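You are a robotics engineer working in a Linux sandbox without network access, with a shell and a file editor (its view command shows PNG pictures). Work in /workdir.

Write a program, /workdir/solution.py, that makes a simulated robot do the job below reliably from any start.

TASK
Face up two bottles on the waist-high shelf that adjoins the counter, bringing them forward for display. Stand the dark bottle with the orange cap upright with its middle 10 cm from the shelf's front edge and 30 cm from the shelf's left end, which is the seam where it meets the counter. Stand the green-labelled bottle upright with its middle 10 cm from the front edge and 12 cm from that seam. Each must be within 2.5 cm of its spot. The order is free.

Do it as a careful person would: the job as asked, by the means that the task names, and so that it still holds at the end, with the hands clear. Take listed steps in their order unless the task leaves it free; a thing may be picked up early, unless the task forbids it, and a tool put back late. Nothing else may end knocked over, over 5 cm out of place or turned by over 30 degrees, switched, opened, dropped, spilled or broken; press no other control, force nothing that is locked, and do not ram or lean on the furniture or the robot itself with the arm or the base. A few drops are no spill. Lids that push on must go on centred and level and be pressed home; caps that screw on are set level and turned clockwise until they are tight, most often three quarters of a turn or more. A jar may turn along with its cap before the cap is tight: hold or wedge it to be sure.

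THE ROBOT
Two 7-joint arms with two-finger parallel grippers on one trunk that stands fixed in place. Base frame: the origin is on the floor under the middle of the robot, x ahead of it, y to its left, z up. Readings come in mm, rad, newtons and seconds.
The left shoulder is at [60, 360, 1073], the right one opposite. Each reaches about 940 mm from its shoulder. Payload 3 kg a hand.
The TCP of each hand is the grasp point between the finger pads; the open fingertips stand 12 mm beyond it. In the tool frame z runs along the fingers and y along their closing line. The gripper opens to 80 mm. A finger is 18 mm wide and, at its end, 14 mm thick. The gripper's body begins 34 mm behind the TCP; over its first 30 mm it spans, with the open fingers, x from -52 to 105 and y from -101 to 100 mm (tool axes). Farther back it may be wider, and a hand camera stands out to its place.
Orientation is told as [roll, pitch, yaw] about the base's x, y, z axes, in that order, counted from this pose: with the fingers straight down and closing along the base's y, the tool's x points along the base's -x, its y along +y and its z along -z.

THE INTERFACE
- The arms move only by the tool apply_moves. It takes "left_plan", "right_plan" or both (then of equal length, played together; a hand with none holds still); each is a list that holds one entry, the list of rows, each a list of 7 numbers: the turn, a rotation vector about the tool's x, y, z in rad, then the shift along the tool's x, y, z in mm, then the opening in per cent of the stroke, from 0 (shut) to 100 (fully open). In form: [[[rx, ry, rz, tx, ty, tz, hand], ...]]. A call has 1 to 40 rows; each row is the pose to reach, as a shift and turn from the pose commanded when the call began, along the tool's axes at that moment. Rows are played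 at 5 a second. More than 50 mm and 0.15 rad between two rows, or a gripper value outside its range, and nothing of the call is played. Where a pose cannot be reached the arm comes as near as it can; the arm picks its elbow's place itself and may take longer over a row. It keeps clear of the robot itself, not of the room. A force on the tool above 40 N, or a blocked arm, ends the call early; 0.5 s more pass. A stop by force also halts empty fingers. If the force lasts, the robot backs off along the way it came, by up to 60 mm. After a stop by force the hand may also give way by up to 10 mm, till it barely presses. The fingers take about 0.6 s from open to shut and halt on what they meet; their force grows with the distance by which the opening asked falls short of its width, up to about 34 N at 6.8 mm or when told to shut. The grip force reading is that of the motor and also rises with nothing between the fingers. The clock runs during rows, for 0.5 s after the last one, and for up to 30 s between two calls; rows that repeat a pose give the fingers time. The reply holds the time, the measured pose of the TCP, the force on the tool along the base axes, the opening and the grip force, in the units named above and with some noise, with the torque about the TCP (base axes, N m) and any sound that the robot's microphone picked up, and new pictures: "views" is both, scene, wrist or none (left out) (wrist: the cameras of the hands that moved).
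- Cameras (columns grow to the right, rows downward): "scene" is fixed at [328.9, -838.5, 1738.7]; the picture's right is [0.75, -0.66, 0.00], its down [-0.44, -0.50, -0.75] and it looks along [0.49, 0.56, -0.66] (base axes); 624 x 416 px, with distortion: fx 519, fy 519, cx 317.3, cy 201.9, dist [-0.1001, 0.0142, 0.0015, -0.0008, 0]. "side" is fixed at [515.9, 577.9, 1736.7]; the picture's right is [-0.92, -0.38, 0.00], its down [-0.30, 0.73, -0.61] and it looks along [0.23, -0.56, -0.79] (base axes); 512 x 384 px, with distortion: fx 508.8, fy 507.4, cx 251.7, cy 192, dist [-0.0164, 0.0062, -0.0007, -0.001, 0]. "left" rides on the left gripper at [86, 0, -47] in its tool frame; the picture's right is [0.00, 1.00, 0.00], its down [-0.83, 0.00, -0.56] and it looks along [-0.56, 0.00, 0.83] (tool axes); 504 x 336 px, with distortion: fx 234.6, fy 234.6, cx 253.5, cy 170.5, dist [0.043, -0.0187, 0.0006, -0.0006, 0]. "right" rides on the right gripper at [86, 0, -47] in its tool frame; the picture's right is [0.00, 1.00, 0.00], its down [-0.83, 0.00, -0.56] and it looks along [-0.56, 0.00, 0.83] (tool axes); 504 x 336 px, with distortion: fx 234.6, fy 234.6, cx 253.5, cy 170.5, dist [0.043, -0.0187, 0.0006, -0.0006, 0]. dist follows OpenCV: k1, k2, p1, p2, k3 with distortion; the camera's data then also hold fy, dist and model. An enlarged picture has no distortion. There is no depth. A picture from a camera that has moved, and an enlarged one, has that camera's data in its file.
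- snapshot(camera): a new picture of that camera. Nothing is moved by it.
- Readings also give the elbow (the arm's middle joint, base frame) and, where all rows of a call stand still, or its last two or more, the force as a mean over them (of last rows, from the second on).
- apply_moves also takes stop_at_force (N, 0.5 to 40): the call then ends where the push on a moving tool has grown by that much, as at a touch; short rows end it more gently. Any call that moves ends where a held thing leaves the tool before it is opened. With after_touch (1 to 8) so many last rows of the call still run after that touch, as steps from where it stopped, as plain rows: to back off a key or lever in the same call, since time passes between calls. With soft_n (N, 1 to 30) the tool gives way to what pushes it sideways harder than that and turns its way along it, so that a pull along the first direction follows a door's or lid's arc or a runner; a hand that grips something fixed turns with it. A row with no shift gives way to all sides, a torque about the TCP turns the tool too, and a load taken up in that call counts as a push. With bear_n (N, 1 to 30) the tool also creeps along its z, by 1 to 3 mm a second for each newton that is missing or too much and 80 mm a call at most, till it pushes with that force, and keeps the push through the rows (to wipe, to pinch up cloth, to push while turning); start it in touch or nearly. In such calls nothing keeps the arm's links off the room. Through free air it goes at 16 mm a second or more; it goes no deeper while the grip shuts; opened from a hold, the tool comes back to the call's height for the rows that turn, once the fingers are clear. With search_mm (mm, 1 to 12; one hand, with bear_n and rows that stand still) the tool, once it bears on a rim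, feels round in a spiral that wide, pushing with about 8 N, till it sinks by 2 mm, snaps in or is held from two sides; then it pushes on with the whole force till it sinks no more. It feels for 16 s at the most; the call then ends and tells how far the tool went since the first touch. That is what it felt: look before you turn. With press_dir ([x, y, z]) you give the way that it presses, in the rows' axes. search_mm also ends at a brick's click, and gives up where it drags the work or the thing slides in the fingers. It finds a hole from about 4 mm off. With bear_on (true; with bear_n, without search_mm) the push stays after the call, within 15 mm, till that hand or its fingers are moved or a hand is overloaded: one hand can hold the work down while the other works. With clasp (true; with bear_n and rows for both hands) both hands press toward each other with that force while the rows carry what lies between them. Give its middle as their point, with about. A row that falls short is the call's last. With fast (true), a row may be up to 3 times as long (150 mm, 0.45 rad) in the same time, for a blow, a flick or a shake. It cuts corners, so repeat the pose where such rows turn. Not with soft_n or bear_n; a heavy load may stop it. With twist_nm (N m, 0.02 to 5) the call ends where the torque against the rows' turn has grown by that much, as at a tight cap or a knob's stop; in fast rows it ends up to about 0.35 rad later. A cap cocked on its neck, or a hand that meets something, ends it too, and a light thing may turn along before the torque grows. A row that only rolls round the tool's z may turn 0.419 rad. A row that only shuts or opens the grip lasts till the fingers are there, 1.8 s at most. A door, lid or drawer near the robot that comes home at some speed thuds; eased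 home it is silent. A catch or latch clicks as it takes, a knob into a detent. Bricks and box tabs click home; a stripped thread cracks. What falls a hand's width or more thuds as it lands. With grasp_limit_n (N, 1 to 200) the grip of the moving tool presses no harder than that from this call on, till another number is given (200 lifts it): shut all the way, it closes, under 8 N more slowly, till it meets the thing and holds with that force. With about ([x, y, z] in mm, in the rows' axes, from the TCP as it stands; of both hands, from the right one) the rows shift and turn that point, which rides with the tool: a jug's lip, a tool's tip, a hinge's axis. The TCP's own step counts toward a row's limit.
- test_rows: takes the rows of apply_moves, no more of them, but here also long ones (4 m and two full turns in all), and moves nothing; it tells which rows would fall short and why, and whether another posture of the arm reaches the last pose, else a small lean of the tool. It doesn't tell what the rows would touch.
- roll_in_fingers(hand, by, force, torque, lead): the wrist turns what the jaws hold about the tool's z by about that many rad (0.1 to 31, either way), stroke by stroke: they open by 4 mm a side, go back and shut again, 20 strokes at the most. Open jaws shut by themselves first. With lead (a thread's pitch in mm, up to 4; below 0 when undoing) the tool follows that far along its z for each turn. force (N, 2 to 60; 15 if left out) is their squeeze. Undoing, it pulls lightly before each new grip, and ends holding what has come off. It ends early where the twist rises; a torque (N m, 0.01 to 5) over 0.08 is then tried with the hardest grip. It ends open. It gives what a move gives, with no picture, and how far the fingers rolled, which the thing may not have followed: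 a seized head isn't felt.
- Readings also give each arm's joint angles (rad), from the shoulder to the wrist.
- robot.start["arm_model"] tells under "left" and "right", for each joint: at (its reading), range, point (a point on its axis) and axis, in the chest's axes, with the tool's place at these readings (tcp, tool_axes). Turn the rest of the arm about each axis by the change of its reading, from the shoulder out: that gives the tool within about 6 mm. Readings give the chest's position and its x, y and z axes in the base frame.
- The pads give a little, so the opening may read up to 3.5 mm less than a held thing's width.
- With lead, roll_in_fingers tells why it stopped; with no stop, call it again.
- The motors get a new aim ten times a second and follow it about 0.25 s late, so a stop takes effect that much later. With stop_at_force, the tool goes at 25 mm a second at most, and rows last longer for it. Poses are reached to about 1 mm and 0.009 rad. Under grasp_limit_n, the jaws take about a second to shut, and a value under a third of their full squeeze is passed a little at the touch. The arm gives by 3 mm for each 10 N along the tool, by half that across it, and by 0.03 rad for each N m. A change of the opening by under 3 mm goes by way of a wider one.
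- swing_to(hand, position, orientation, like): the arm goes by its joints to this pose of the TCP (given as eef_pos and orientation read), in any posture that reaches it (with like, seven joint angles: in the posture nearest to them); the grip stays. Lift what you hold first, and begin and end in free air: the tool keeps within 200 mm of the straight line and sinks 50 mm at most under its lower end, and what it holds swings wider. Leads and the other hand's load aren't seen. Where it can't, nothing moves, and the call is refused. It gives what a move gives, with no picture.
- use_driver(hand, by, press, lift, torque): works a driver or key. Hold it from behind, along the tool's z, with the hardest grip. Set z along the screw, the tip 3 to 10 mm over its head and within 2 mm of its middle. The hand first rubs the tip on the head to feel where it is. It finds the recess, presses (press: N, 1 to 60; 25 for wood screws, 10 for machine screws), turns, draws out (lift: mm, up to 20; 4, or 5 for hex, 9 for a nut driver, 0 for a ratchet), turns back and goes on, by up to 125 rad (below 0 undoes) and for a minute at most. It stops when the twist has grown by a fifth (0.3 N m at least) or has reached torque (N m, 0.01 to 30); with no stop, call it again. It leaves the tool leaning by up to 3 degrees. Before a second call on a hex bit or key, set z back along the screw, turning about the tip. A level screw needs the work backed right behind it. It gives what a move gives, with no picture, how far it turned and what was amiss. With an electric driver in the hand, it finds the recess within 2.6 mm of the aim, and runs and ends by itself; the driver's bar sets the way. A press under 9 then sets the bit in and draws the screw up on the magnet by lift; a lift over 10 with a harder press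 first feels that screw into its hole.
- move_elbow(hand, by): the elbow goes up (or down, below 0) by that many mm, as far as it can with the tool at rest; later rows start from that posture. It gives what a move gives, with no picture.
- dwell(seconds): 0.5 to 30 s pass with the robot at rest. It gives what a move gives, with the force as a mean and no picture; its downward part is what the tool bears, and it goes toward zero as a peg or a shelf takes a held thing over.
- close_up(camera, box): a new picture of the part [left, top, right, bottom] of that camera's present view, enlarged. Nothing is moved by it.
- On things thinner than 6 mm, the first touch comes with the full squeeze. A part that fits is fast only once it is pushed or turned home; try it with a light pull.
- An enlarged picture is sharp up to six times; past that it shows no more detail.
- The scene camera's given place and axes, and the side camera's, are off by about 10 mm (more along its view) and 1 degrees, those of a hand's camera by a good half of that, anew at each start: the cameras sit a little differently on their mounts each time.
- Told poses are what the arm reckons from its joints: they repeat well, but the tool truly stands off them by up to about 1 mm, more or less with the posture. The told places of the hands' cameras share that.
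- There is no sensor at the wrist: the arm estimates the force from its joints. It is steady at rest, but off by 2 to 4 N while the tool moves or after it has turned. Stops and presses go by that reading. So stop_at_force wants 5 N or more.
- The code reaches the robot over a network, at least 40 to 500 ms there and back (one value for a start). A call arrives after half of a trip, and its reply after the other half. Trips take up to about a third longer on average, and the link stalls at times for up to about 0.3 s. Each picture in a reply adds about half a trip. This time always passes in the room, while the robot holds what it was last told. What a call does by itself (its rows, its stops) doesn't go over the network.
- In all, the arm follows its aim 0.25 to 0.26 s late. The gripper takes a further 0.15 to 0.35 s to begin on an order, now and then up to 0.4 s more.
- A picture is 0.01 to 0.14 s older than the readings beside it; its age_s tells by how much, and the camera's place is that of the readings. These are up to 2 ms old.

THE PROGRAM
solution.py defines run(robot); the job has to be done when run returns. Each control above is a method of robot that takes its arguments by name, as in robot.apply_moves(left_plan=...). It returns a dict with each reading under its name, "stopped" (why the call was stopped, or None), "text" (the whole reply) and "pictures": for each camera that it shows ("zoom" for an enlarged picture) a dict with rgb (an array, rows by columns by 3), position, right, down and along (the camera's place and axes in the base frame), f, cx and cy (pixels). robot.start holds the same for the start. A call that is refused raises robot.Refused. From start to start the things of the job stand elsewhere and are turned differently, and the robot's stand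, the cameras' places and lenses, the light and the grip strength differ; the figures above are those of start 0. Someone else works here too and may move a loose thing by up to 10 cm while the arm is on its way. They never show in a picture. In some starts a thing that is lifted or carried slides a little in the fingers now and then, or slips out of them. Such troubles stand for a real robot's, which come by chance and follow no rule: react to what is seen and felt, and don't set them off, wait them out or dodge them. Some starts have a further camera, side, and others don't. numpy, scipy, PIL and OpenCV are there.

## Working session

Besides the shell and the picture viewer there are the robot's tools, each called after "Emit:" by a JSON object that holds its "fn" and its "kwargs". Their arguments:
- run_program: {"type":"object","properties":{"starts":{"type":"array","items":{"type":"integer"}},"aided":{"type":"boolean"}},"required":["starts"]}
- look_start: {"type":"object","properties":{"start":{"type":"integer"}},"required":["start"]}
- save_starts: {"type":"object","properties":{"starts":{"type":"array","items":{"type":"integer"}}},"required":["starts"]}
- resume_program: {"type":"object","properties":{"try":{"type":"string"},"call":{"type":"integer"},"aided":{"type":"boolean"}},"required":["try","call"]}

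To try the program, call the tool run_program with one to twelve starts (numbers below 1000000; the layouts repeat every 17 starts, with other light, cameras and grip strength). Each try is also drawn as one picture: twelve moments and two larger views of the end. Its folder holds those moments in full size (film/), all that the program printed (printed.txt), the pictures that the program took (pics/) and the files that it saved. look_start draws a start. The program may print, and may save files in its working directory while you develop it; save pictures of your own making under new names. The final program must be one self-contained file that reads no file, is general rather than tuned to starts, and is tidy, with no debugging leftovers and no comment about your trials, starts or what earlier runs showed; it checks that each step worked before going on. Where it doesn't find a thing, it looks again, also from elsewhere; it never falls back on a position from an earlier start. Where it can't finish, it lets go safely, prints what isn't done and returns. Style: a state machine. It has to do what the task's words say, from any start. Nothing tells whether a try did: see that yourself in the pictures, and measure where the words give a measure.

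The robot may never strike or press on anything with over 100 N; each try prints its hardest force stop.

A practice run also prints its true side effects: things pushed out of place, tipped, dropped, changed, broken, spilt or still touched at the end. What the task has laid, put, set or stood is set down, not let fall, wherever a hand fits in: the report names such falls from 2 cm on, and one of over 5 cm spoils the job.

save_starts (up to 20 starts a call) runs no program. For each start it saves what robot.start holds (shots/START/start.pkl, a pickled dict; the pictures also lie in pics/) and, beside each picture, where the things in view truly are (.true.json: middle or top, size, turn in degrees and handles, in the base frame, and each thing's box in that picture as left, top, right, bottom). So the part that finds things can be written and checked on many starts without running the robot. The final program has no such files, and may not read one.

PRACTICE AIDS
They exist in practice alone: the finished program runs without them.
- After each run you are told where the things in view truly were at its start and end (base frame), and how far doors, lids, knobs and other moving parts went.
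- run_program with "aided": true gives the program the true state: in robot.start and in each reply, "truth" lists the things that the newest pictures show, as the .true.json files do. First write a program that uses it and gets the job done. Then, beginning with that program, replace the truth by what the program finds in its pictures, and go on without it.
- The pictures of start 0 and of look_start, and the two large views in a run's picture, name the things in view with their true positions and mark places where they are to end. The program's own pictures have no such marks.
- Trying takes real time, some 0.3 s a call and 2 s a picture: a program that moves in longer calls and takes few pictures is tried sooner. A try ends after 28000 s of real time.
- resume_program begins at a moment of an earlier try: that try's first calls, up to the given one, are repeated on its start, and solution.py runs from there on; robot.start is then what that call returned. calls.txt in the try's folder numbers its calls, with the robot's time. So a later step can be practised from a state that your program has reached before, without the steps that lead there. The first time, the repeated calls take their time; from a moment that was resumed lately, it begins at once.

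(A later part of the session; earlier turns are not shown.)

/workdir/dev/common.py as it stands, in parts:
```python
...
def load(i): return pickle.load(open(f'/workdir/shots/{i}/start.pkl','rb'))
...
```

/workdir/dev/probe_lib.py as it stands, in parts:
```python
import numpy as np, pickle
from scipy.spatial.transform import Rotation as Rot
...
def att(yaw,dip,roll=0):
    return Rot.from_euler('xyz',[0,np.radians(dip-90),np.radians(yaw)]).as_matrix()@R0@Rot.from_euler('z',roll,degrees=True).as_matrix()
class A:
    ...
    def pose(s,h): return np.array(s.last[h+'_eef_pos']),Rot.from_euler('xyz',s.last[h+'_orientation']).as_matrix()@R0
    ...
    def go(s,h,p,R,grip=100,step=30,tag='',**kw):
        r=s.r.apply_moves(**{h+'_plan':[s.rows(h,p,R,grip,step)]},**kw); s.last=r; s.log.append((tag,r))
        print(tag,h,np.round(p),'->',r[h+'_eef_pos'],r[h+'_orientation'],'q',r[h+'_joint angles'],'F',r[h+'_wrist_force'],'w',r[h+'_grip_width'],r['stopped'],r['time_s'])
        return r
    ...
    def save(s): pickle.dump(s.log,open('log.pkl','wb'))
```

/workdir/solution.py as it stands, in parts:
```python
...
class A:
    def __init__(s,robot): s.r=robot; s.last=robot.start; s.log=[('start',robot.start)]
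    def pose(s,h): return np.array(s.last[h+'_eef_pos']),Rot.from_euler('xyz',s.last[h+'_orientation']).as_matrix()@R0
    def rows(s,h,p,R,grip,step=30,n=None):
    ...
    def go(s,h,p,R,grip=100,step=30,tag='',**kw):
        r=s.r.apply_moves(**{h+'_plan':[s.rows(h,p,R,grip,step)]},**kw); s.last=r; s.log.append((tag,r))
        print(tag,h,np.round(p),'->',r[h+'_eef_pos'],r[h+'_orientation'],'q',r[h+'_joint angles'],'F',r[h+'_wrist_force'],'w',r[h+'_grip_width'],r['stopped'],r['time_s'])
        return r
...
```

View /workdir/pics/t.png

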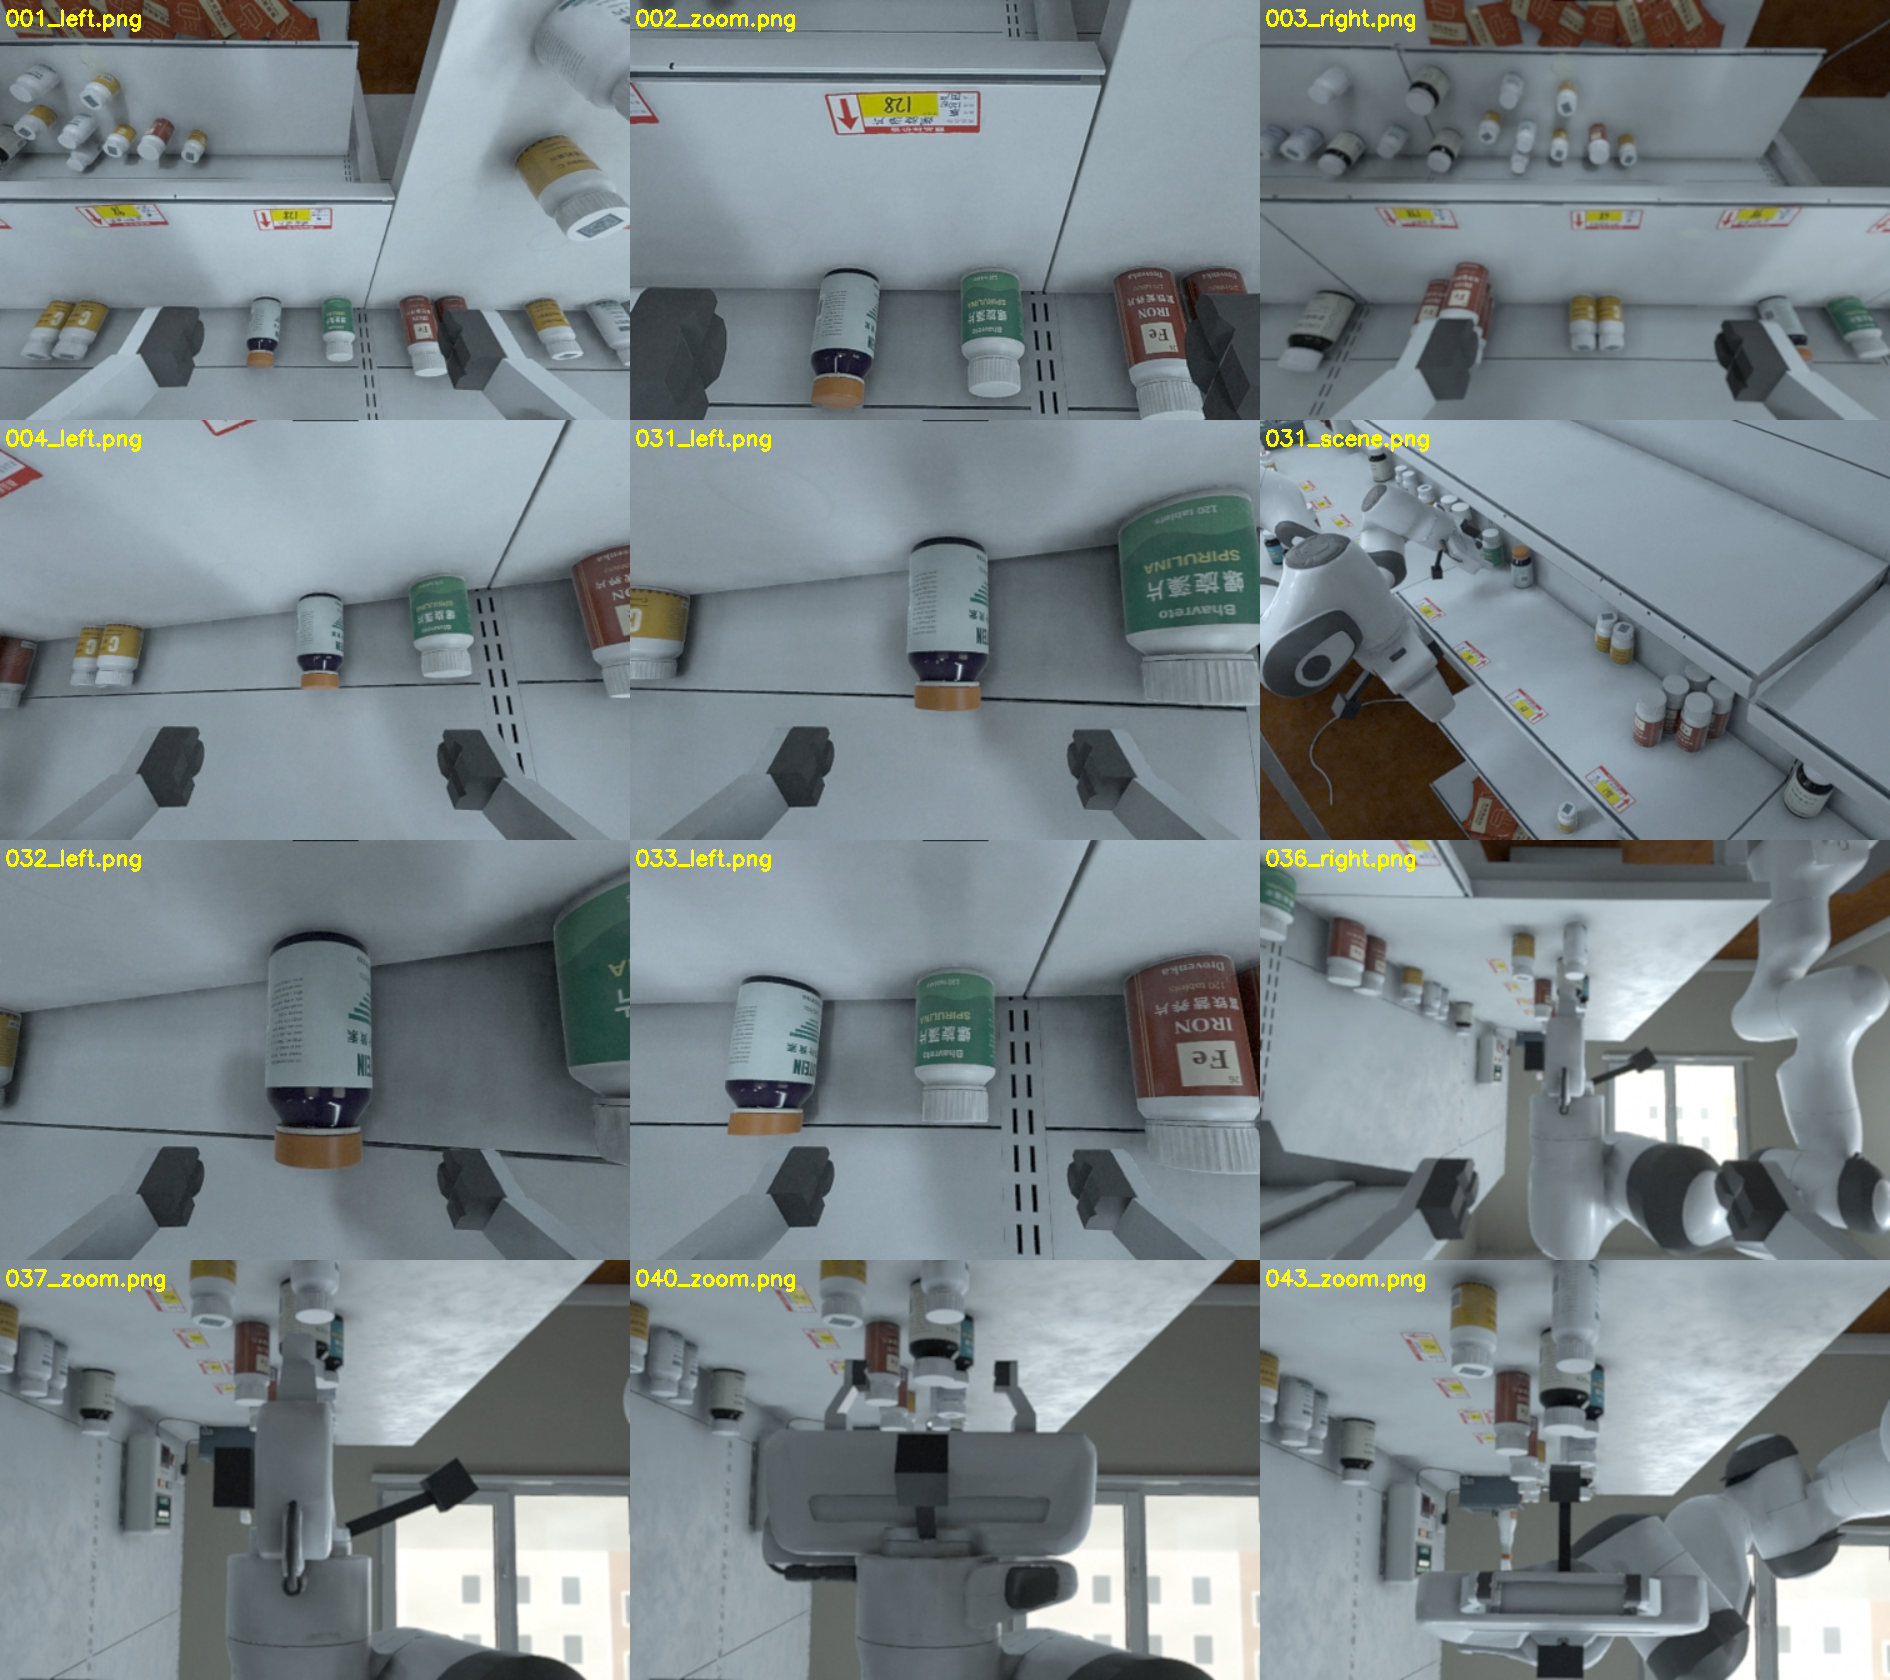

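```bash
cd /workdir; cat dev/probe_lib.py > solution.py; cat >> solution.py <<'E'
def find(r,name):
    for t in r['truth'] if isinstance(r['truth'],list) else r['truth']['things']:
        if t['name']==name: return t
def show(r,name):
    t=find(r,name)
    print('      truth',name,t and (t['centre'],t['tilt'],t['yaw'],t['foot_top_z']))
    return t
def plan(p):
    best=None
    for h,s in(('left',1),('right',-1)):
        S=np.array([60,360*s,1073.])
        for dip in range(26,51,2):
            for yaw in range(-30,31,2):
                z=att(yaw,dip)[:,2]; v=S-(p-207*z); ax=v@z; rad=np.linalg.norm(v-ax*z)
                d=np.hypot(ax,rad-88)
                sc=-max(0,d-712)*5+dip*.5-abs(yaw)*.4
                if best is None or sc>best[0]: best=(sc,h,yaw,dip,d)
    return best
def run(robot):
    a=A(robot)
    c=np.array(find(robot.start,'left bay main shelf')['top'])+[-150,472,0]
    a.go('right',[500,-300,1150],att(0,75),tag='rpark')
    r=a.go('left',[520,200,1150],att(0,75),views='wrist',tag='survey')
    for name,gy,gz in(('lutein bottle',-300,92),('spirulina bottle',-120,86)):
      for attempt in range(3):
        t=show(r,name); p=np.array(t['centre']); p[2]=930+gz
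        _,h,yaw,dip,d=plan(p); print('plan',h,yaw,dip,d)
        ok=True
        for back,up in((120,40),(55,18),(3,0)):
            R=att(yaw,dip); u=np.array([np.cos(np.radians(yaw)),np.sin(np.radians(yaw)),0])
            r=a.go(h,p-back*u+[0,0,up],R,views='wrist',step=30 if back>100 else 12,tag=f'look{back}')
            t=show(r,name)
            if np.linalg.norm(np.array(t['centre'])[:2]-p[:2])>4: print('MOVED',back,np.array(t['centre'])[:2]-p[:2]); ok=False; break
        if ok:
            r=a.go(h,p-3*u,R,grip=0,views='wrist',tag='close'); show(r,name)
            g=c+[100,gy,gz]
            for tag,q,st in(('lift',p-3*u+[0,0,15],6),('out',p-60*u+[0,0,15],12),('carry',g-3*u+[0,0,15],15)):
                r=a.go(h,q,R,grip=0,views='wrist',step=st,tag=tag); show(r,name)
                if r['stopped'] or r[h+'_grip_width']<25: print('LOST',r['text']); ok=False; break
            if ok:
                r=a.go(h,g-3*u,R,grip=0,views='wrist',step=3,tag='down',stop_at_force=6); show(r,name)
            r=a.go(h,a.pose(h)[0],R,tag='open')
        a.go(h,a.pose(h)[0]-60*u+[0,0,40],R,tag='away',step=15)
        r=a.go(h,[520,200 if h=='left' else -300,1150],att(0,75),views='wrist',tag='home')
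        if ok: break
    a.save()
E
cat > dev/p.sh <<'E'
#!/bin/bash
# compact print of a run
sed -E 's/ q \[[^]]*\]//' /workdir/runs/$1*/printed.txt | cut -c1-${2:-200}
E
chmod +x dev/p.sh; sed -i 's/^import numpy as np, pickle/import numpy as np, pickle, builtins\ndef print(*a):\n    builtins.print(*a,file=open("dbg.txt","a"))/' solution.py; sed -i 's/printed.txt/dbg.txt/' dev/p.sh
```

```text
(no output)
```

Emit:
{"fn": "run_program", "kwargs": {"starts": [0,1,5,13], "aided": true}}

```text
start 0: the program ran to its end; ended at 53 s after 24 calls; force stops 0; side effects: none; picture: runs/004_start0/film.png
truly, at the start (base frame, mm): lutein bottle middle [928.0, 60.0, 979.0], turned -178.0 degrees; left bay main shelf top [810.0, -232.0, 930.0], turned -90.0 degrees; spirulina bottle middle [924.0, 185.0, 974.0], turned -75.0 degrees; bottle cap middle [495.0, 320.0, 1016.0], turned -90.0 degrees; bottle cap middle [600.0, 360.0, 1008.0], turned -110.0 degrees; bottle cap middle [510.0, 470.0, 1036.0], turned -80.0 degrees; calcium bottle middle [495.0, 320.0, 976.0], turned -90.0 degrees; vitamin bottle middle [600.0, 360.0, 971.0], turned -110.0 degrees; collagen bottle middle [510.0, 470.0, 987.0], turned -80.0 degrees; bottle cap middle [590.0, 610.0, 1032.0], turned -50.0 degrees; fish oil bottle middle [485.0, 580.0, 975.0], turned -70.0 degrees; price card middle [690.0, -78.0, 930.0], turned -86.0 degrees; price card middle [692.0, 510.0, 930.0], turned -92.0 degrees; iron bottle middle [590.0, 610.0, 985.0], turned -50.0 degrees; price card middle [697.0, -268.0, 930.0], turned -89.0 degrees; price card middle [696.0, 121.0, 930.0], turned -88.0 degrees
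truly, at the end (base frame, mm): lutein bottle middle [759.0, -61.0, 979.0], turned -178.0 degrees; left bay main shelf top [810.0, -232.0, 930.0], turned -90.0 degrees; spirulina bottle middle [761.0, 120.0, 974.0], turned -76.0 degrees; bottle cap middle [495.0, 320.0, 1016.0], turned -90.0 degrees; calcium bottle middle [495.0, 320.0, 976.0], turned -90.0 degrees; bottle cap middle [600.0, 360.0, 1008.0], turned -110.0 degrees; vitamin bottle middle [600.0, 360.0, 971.0], turned -110.0 degrees; bottle cap middle [761.0, 120.0, 1013.0], turned -76.0 degrees; bottle cap middle [510.0, 470.0, 1036.0], turned -80.0 degrees; price card middle [696.0, 121.0, 930.0], turned -88.0 degrees; price card middle [697.0, -268.0, 930.0], turned -89.0 degrees; collagen bottle middle [510.0, 470.0, 987.0], turned -80.0 degrees; price card middle [696.0, -508.0, 930.0], turned -92.0 degrees; price card middle [690.0, -78.0, 930.0], turned -86.0 degrees; bottle cap middle [759.0, -61.0, 1024.0], turned -178.0 degrees; bottle cap middle [822.0, -472.0, 1032.0], turned -95.0 degrees

start 1: the program ran to its end; ended at 44 s after 24 calls; force stops 0; side effects: none; picture: runs/004_start1/film.png
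truly, at the start (base frame, mm): lutein bottle middle [911.0, -108.0, 979.0], turned 169.0 degrees; left bay main shelf top [810.0, -332.0, 930.0], turned -90.0 degrees; spirulina bottle middle [924.0, 85.0, 974.0], turned -75.0 degrees; bottle cap middle [495.0, 220.0, 1016.0], turned -90.0 degrees; bottle cap middle [600.0, 260.0, 1008.0], turned -110.0 degrees; bottle cap middle [510.0, 370.0, 1036.0], turned -80.0 degrees; calcium bottle middle [495.0, 220.0, 976.0], turned -90.0 degrees; vitamin bottle middle [600.0, 260.0, 971.0], turned -110.0 degrees; collagen bottle middle [510.0, 370.0, 987.0], turned -80.0 degrees; bottle cap middle [485.0, 480.0, 1017.0], turned -70.0 degrees; bottle cap middle [590.0, 510.0, 1032.0], turned -50.0 degrees; price card middle [696.0, 21.0, 930.0], turned -88.0 degrees; price card middle [692.0, 410.0, 930.0], turned -92.0 degrees; fish oil bottle middle [485.0, 480.0, 975.0], turned -70.0 degrees; iron bottle middle [590.0, 510.0, 985.0], turned -50.0 degrees; price card middle [691.0, -178.0, 930.0], turned -86.0 degrees
truly, at the end (base frame, mm): lutein bottle middle [760.0, -160.0, 979.0], turned 170.0 degrees; left bay main shelf top [810.0, -332.0, 930.0], turned -90.0 degrees; spirulina bottle middle [760.0, 19.0, 974.0], turned -75.0 degrees; bottle cap middle [495.0, 220.0, 1016.0], turned -90.0 degrees; bottle cap middle [600.0, 260.0, 1008.0], turned -110.0 degrees; calcium bottle middle [495.0, 220.0, 976.0], turned -90.0 degrees; bottle cap middle [510.0, 370.0, 1036.0], turned -80.0 degrees; vitamin bottle middle [600.0, 260.0, 971.0], turned -110.0 degrees; collagen bottle middle [510.0, 370.0, 987.0], turned -80.0 degrees; price card middle [697.0, -368.0, 930.0], turned -88.0 degrees; bottle cap middle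 [760.0, -160.0, 1024.0], turned 170.0 degrees; price card middle [691.0, -178.0, 930.0], turned -86.0 degrees; bottle cap middle [485.0, 480.0, 1017.0], turned -70.0 degrees; bottle cap middle [760.0, 19.0, 1013.0], turned -75.0 degrees; price card middle [696.0, 21.0, 930.0], turned -88.0 degrees; fish oil bottle middle [485.0, 480.0, 975.0], turned -70.0 degrees

start 5: the program ran to its end; ended at 52 s after 24 calls; force stops 0; side effects: none; picture: runs/004_start5/film.png
truly, at the start (base frame, mm): lutein bottle middle [923.0, 19.0, 979.0], turned 84.0 degrees; left bay main shelf top [810.0, -282.0, 930.0], turned -90.0 degrees; spirulina bottle middle [924.0, 135.0, 974.0], turned -75.0 degrees; bottle cap middle [600.0, 310.0, 1008.0], turned -110.0 degrees; bottle cap middle [495.0, 270.0, 1016.0], turned -90.0 degrees; vitamin bottle middle [600.0, 310.0, 971.0], turned -110.0 degrees; bottle cap middle [510.0, 420.0, 1036.0], turned -80.0 degrees; calcium bottle middle [495.0, 270.0, 976.0], turned -90.0 degrees; collagen bottle middle [510.0, 420.0, 987.0], turned -80.0 degrees; bottle cap middle [918.0, 270.0, 1032.0], turned -77.0 degrees; price card middle [690.0, -128.0, 930.0], turned -86.0 degrees; bottle cap middle [918.0, 330.0, 1032.0], turned -84.0 degrees; price card middle [696.0, 71.0, 930.0], turned -88.0 degrees; price card middle [697.0, -318.0, 930.0], turned -89.0 degrees; bottle cap middle [590.0, 560.0, 1032.0], turned -50.0 degrees; price card middle [692.0, 460.0, 930.0], turned -92.0 degrees
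truly, at the end (base frame, mm): lutein bottle middle [757.0, -110.0, 979.0], turned 82.0 degrees; left bay main shelf top [810.0, -282.0, 930.0], turned -90.0 degrees; spirulina bottle middle [759.0, 70.0, 974.0], turned -75.0 degrees; bottle cap middle [495.0, 270.0, 1016.0], turned -90.0 degrees; bottle cap middle [600.0, 310.0, 1008.0], turned -110.0 degrees; calcium bottle middle [495.0, 270.0, 976.0], turned -90.0 degrees; vitamin bottle middle [600.0, 310.0, 971.0], turned -110.0 degrees; bottle cap middle [510.0, 420.0, 1036.0], turned -80.0 degrees; collagen bottle middle [510.0, 420.0, 987.0], turned -80.0 degrees; price card middle [697.0, -318.0, 930.0], turned -89.0 degrees; bottle cap middle [759.0, 70.0, 1013.0], turned -75.0 degrees; price card middle [696.0, 71.0, 930.0], turned -88.0 degrees; price card middle [690.0, -128.0, 930.0], turned -86.0 degrees; bottle cap middle [757.0, -110.0, 1024.0], turned 82.0 degrees; bottle cap middle [485.0, 530.0, 1017.0], turned -70.0 degrees; fish oil bottle middle [485.0, 530.0, 975.0], turned -70.0 degrees

start 13: the program ran to its end; ended at 48 s after 24 calls; force stops 0; side effects: none; picture: runs/004_start13/film.png
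truly, at the start (base frame, mm): lutein bottle middle [978.0, 163.0, 979.0], turned 143.0 degrees; left bay main shelf top [860.0, -132.0, 930.0], turned -90.0 degrees; spirulina bottle middle [974.0, 285.0, 974.0], turned -75.0 degrees; bottle cap middle [545.0, 420.0, 1016.0], turned -90.0 degrees; calcium bottle middle [545.0, 420.0, 976.0], turned -90.0 degrees; bottle cap middle [650.0, 460.0, 1008.0], turned -110.0 degrees; vitamin bottle middle [650.0, 460.0, 971.0], turned -110.0 degrees; bottle cap middle [560.0, 570.0, 1036.0], turned -80.0 degrees; price card middle [747.0, -168.0, 930.0], turned -88.0 degrees; collagen bottle middle [560.0, 570.0, 987.0], turned -80.0 degrees; price card middle [741.0, 22.0, 930.0], turned -86.0 degrees; price card middle [746.0, 221.0, 930.0], turned -88.0 degrees; bottle cap middle [535.0, 680.0, 1017.0], turned -70.0 degrees; bottle cap middle [873.0, -372.0, 1032.0], turned -95.0 degrees; price card middle [746.0, -408.0, 930.0], turned -92.0 degrees; fish oil bottle middle [535.0, 680.0, 975.0], turned -70.0 degrees
truly, at the end (base frame, mm): lutein bottle middle [809.0, 40.0, 979.0], turned 143.0 degrees; left bay main shelf top [860.0, -132.0, 930.0], turned -90.0 degrees; spirulina bottle middle [810.0, 220.0, 974.0], turned -75.0 degrees; bottle cap middle [545.0, 420.0, 1016.0], turned -90.0 degrees; calcium bottle middle [545.0, 420.0, 976.0], turned -90.0 degrees; price card middle [746.0, 221.0, 930.0], turned -88.0 degrees; bottle cap middle [810.0, 220.0, 1013.0], turned -75.0 degrees; bottle cap middle [650.0, 460.0, 1008.0], turned -110.0 degrees; vitamin bottle middle [650.0, 460.0, 971.0], turned -110.0 degrees; price card middle [746.0, -408.0, 930.0], turned -92.0 degrees; bottle cap middle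 [809.0, 40.0, 1024.0], turned 143.0 degrees; price card middle [747.0, -168.0, 930.0], turned -88.0 degrees; price card middle [741.0, 22.0, 930.0], turned -86.0 degrees; bottle cap middle [560.0, 570.0, 1036.0], turned -80.0 degrees; bottle cap middle [873.0, -372.0, 1032.0], turned -95.0 degrees; collagen bottle middle [560.0, 570.0, 987.0], turned -80.0 degrees
```

```bash
cd /workdir; dev/p.sh 004_start13 150 | head -24; grep -h -E "plan|MOVED|LOST|close|down" runs/004_start*/dbg.txt | sed -E 's/ q \[[^]]*\]//' | cut -c1-170; python3 - <<'E'
import pickle
L=pickle.load(open('/workdir/runs/004_start0/log.pkl','rb'))
print([t for t in L[5][1]['truth'] if t['name']=='bottle cap'][:1])
E
```

```text
rpark right [ 500 -300 1150] -> [500.2, -300.2, 1149.7] [0.002, -0.262, 0.004] F [1.6, 0.4, -0.1] w 80.0 None 2.0
survey left [ 520  200 1150] -> [519.4, 199.6, 1150.7] [-0.002, -0.26, -0.002] F [0.6, 2.0, -1.4] w 80.0 None 3.5
      truth lutein bottle ([978.0, 163.0, 979.0], 0, 143.0, [930.0, 1027.0])
plan left -2 26 715.5063546463721
look120 left [ 858.  167. 1062.] -> [859.1, 168.5, 1061.8] [0.002, -1.121, -0.031] F [0.0, 1.3, -1.8] w 80.0 None 6.8
      truth lutein bottle ([978.0, 163.0, 979.0], 0, 143.0, [930.0, 1027.0])
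look55 left [ 923.  165. 1040.] -> [922.0, 164.8, 1040.7] [0.005, -1.116, -0.044] F [-0.6, 1.6, -1.9] w 80.0 None 8.8
      truth lutein bottle ([978.0, 163.0, 979.0], 0, 143.0, [930.0, 1027.0])
look3 left [ 975.  163. 1022.] -> [974.7, 163.8, 1021.3] [-0.005, -1.114, -0.028] F [-1.4, 2.2, -2.2] w 80.0 None 10.7
      truth lutein bottle ([978.0, 163.0, 979.0], 0, 143.0, [930.0, 1027.0])
close left [ 975.  163. 1022.] -> [976.1, 162.4, 1022.3] [0.01, -1.12, -0.042] F [-0.4, 1.9, -1.6] w 40.0 None 12.2
      truth lutein bottle ([978.0, 163.0, 979.0], 0, 143.0, [930.0, 1028.0])
lift left [ 975.  163. 1037.] -> [974.7, 163.2, 1036.0] [-0.005, -1.113, -0.035] F [0.4, 0.7, -4.3] w 40.0 None 13.7
      truth lutein bottle ([976.0, 163.0, 993.0], 0, 143.0, [944.0, 1042.0])
out left [ 918.  165. 1037.] -> [917.5, 165.0, 1036.4] [0.0, -1.121, -0.031] F [2.2, 0.9, -2.3] w 40.0 None 15.5
      truth lutein bottle ([920.0, 165.0, 993.0], 0, 143.0, [944.0, 1042.0])
carry left [ 807.   40. 1037.] -> [807.3, 41.1, 1038.1] [-0.003, -1.114, -0.033] F [1.8, 2.1, -2.3] w 40.0 None 18.6
      truth lutein bottle ([809.0, 41.0, 995.0], 0, 143.0, [946.0, 1044.0])
down left [ 807.   40. 1022.] -> [806.7, 39.4, 1022.5] [-0.005, -1.116, -0.033] F [-1.6, -2.0, 1.5] w 40.0 None 20.6
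      truth lutein bottle ([809.0, 39.0, 979.0], 0, 143.0, [930.0, 1028.0])
open left [ 807.   39. 1022.] -> [806.7, 39.4, 1022.5] [0.01, -1.12, -0.045] F [-1.3, -0.8, 1.8] w 80.0 None 22.0
away left [ 747.   41. 1062.] -> [746.9, 41.2, 1062.2] [-0.007, -1.117, -0.023] F [-1.5, -0.7, -0.6] w 80.0 None 23.7
home left [ 520  200 1150] -> [520.2, 200.6, 1150.1] [0.0, -0.263, -0.003] F [-1.8, -2.8, -0.1] w 80.0 None 26.4
      truth spirulina bottle ([974.0, 285.0, 974.0], 0, -75.0, [930.0, 1018.0])
plan left 0 42 711.5267558607646
close left [ 925.   60. 1022.] -> [925.7, 60.4, 1023.4] [-0.005, -0.838, 0.003] F [0.6, -2.1, 1.5] w 40.0 None 13.3
down left [ 757.  -60. 1022.] -> [756.9, -60.3, 1023.3] [-0.007, -0.839, 0.006] F [0.5, -0.7, 0.8] w 40.0 None 22.1
plan left 0 50 684.6128847841941
close left [ 921.  185. 1016.] -> [920.0, 185.2, 1015.8] [-0.002, -0.701, 0.0] F [0.9, 0.7, -1.7] w 40.0 None 38.4
down left [ 757.  120. 1016.] -> [757.1, 119.4, 1015.8] [0.004, -0.702, -0.003] F [-1.0, 0.3, -0.9] w 40.0 None 46.6
plan right 0 50 693.2645609009286
close right [ 908. -108. 1022.] -> [907.8, -107.7, 1023.8] [0.002, -0.698, -0.002] F [-3.4, 0.5, 4.3] w 40.5 None 11.9
down right [ 757. -160. 1022.] -> [757.3, -159.7, 1023.8] [0.0, -0.7, 0.007] F [0.5, -1.1, 3.3] w 40.2 None 18.7
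plan left -2 50 711.5082619759562
close left [ 921.   85. 1016.] -> [921.2, 85.2, 1015.7] [0.002, -0.701, -0.037] F [2.3, 0.3, -0.6] w 40.0 None 32.0
down left [ 757.   20. 1016.] -> [756.8, 20.1, 1016.1] [0.0, -0.696, -0.035] F [0.0, 0.8, -1.1] w 40.0 None 39.2
plan left -2 26 715.5063546463721
close left [ 975.  163. 1022.] -> [976.1, 162.4, 1022.3] [0.01, -1.12, -0.042] F [-0.4, 1.9, -1.6] w 40.0 None 12.2
down left [ 807.   40. 1022.] -> [806.7, 39.4, 1022.5] [-0.005, -1.116, -0.033] F [-1.6, -2.0, 1.5] w 40.0 None 20.6
plan left 0 46 710.9759560306317
close left [ 971.  285. 1016.] -> [971.4, 285.0, 1015.5] [0.005, -0.764, 0.002] F [-1.5, -1.8, -0.1] w 40.0 None 34.8
down left [ 807.  220. 1016.] -> [807.0, 220.4, 1015.8] [0.001, -0.774, -0.004] F [0.2, -0.5, 2.1] w 40.0 None 42.5
plan left -2 34 711.7402673505251
close left [ 920.   19. 1022.] -> [920.0, 18.2, 1022.4] [0.004, -0.981, -0.037] F [-0.1, -2.4, 3.6] w 40.4 None 12.9
down left [ 757. -110. 1022.] -> [756.9, -110.1, 1023.3] [0.002, -0.977, -0.038] F [-0.5, 1.5, 2.7] w 40.2 None 21.8
plan left 0 50 697.1480529962328
close left [ 921.  135. 1016.] -> [920.4, 134.9, 1016.1] [0.005, -0.705, -0.002] F [-1.7, 1.6, -0.6] w 39.9 None 37.5
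down left [ 757.   70. 1016.] -> [756.5, 69.3, 1016.6] [0.0, -0.698, -0.007] F [0.4, 0.6, -1.2] w 39.9 None 45.6
[{'name': 'bottle cap', 'centre': [928.0, 60.0, 1024.0], 'size': [41.0, 41.0, 13.0], 'yaw': -178.0, 'tilt': 0, 'foot_top_z': [1018.0, 1031.0]}]
```

View /workdir/runs/004_start13/film.png

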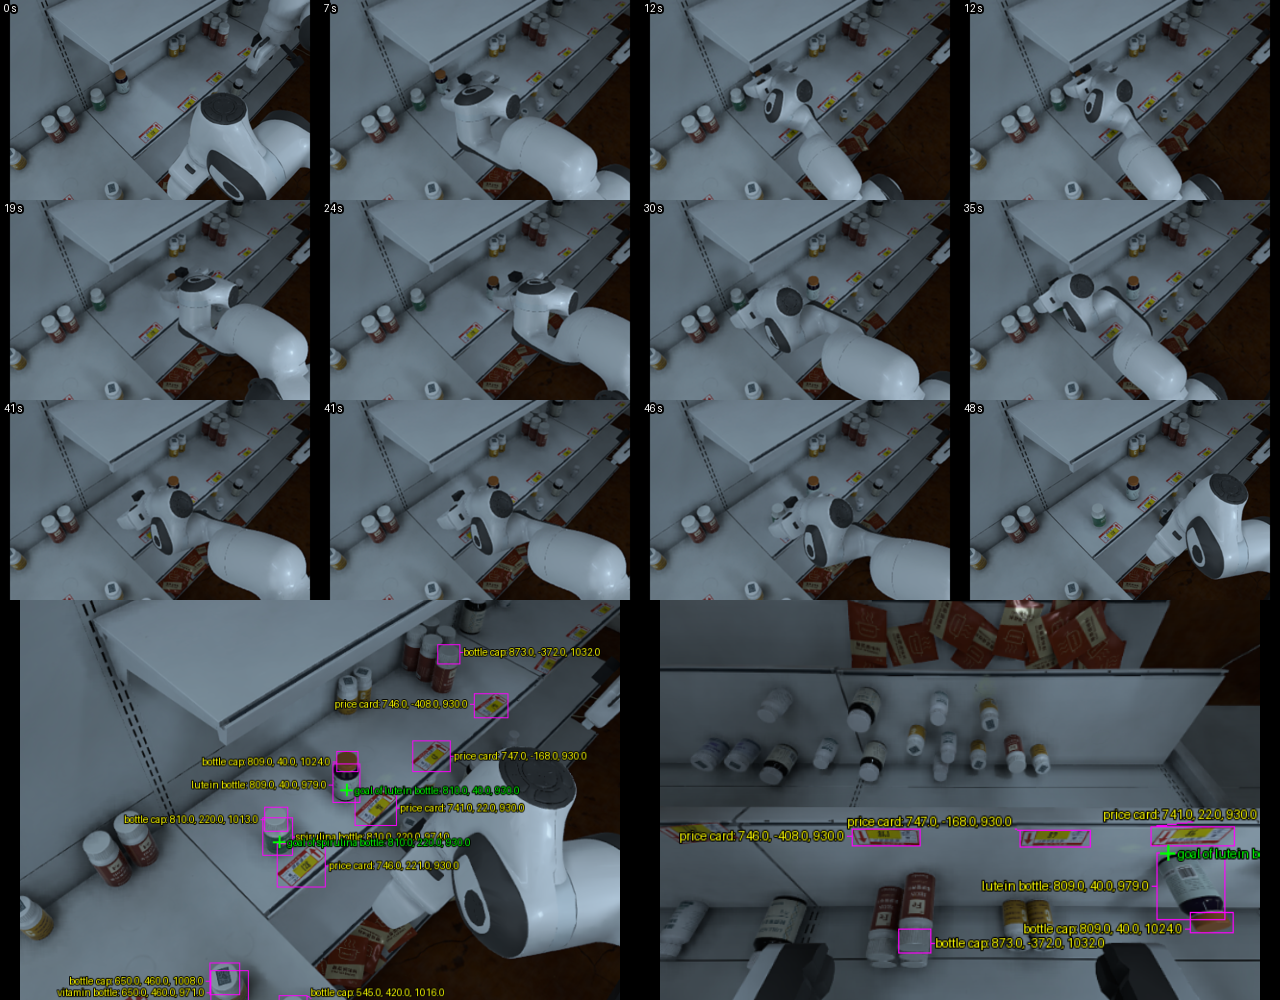

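```bash
cd /workdir; python3 - <<'E'
s=open('solution.py').read()
s=s.replace("s.log=[('start',robot.start)]","s.log=[('start',robot.start)]; s.cmd={h:s.meas(h) for h in('left','right')}")
s=s.replace("    def pose(s,h): return","    def pose(s,h): return s.cmd[h]\n    def meas(s,h): return")
s=s.replace("s.last=r; s.log.append((tag,r))","s.last=r; s.log.append((tag,r)); s.cmd[h]=s.meas(h) if r['stopped'] else (np.array(p,float),R)")
s=s.replace("a.go('right',[500,-300,1150],att(0,75),tag='rpark')","a.go('right',[520,-220,1150],att(0,75),tag='rpark',views='wrist')\n    a.go('left',[520,200,1150],att(0,75),views='wrist',tag='survey0')\n    a.go('left',c+[-20,-90,200],att(0,62),views='wrist',tag='edge')")
s=s.replace("r=a.go('left',[520,200,1150],att(0,75),views='wrist',tag='survey')","r=a.go('left',c+[-100,-110,200],att(0,68),views='wrist',tag='survey')")
s=s.replace("        ok=True\n","        ok=True\n        if h=='right': a.go('left',[500,280,1150],att(0,75),tag='lpark')\n")
open('solution.py','w').write(s)
E
```

```text
(no output)
```

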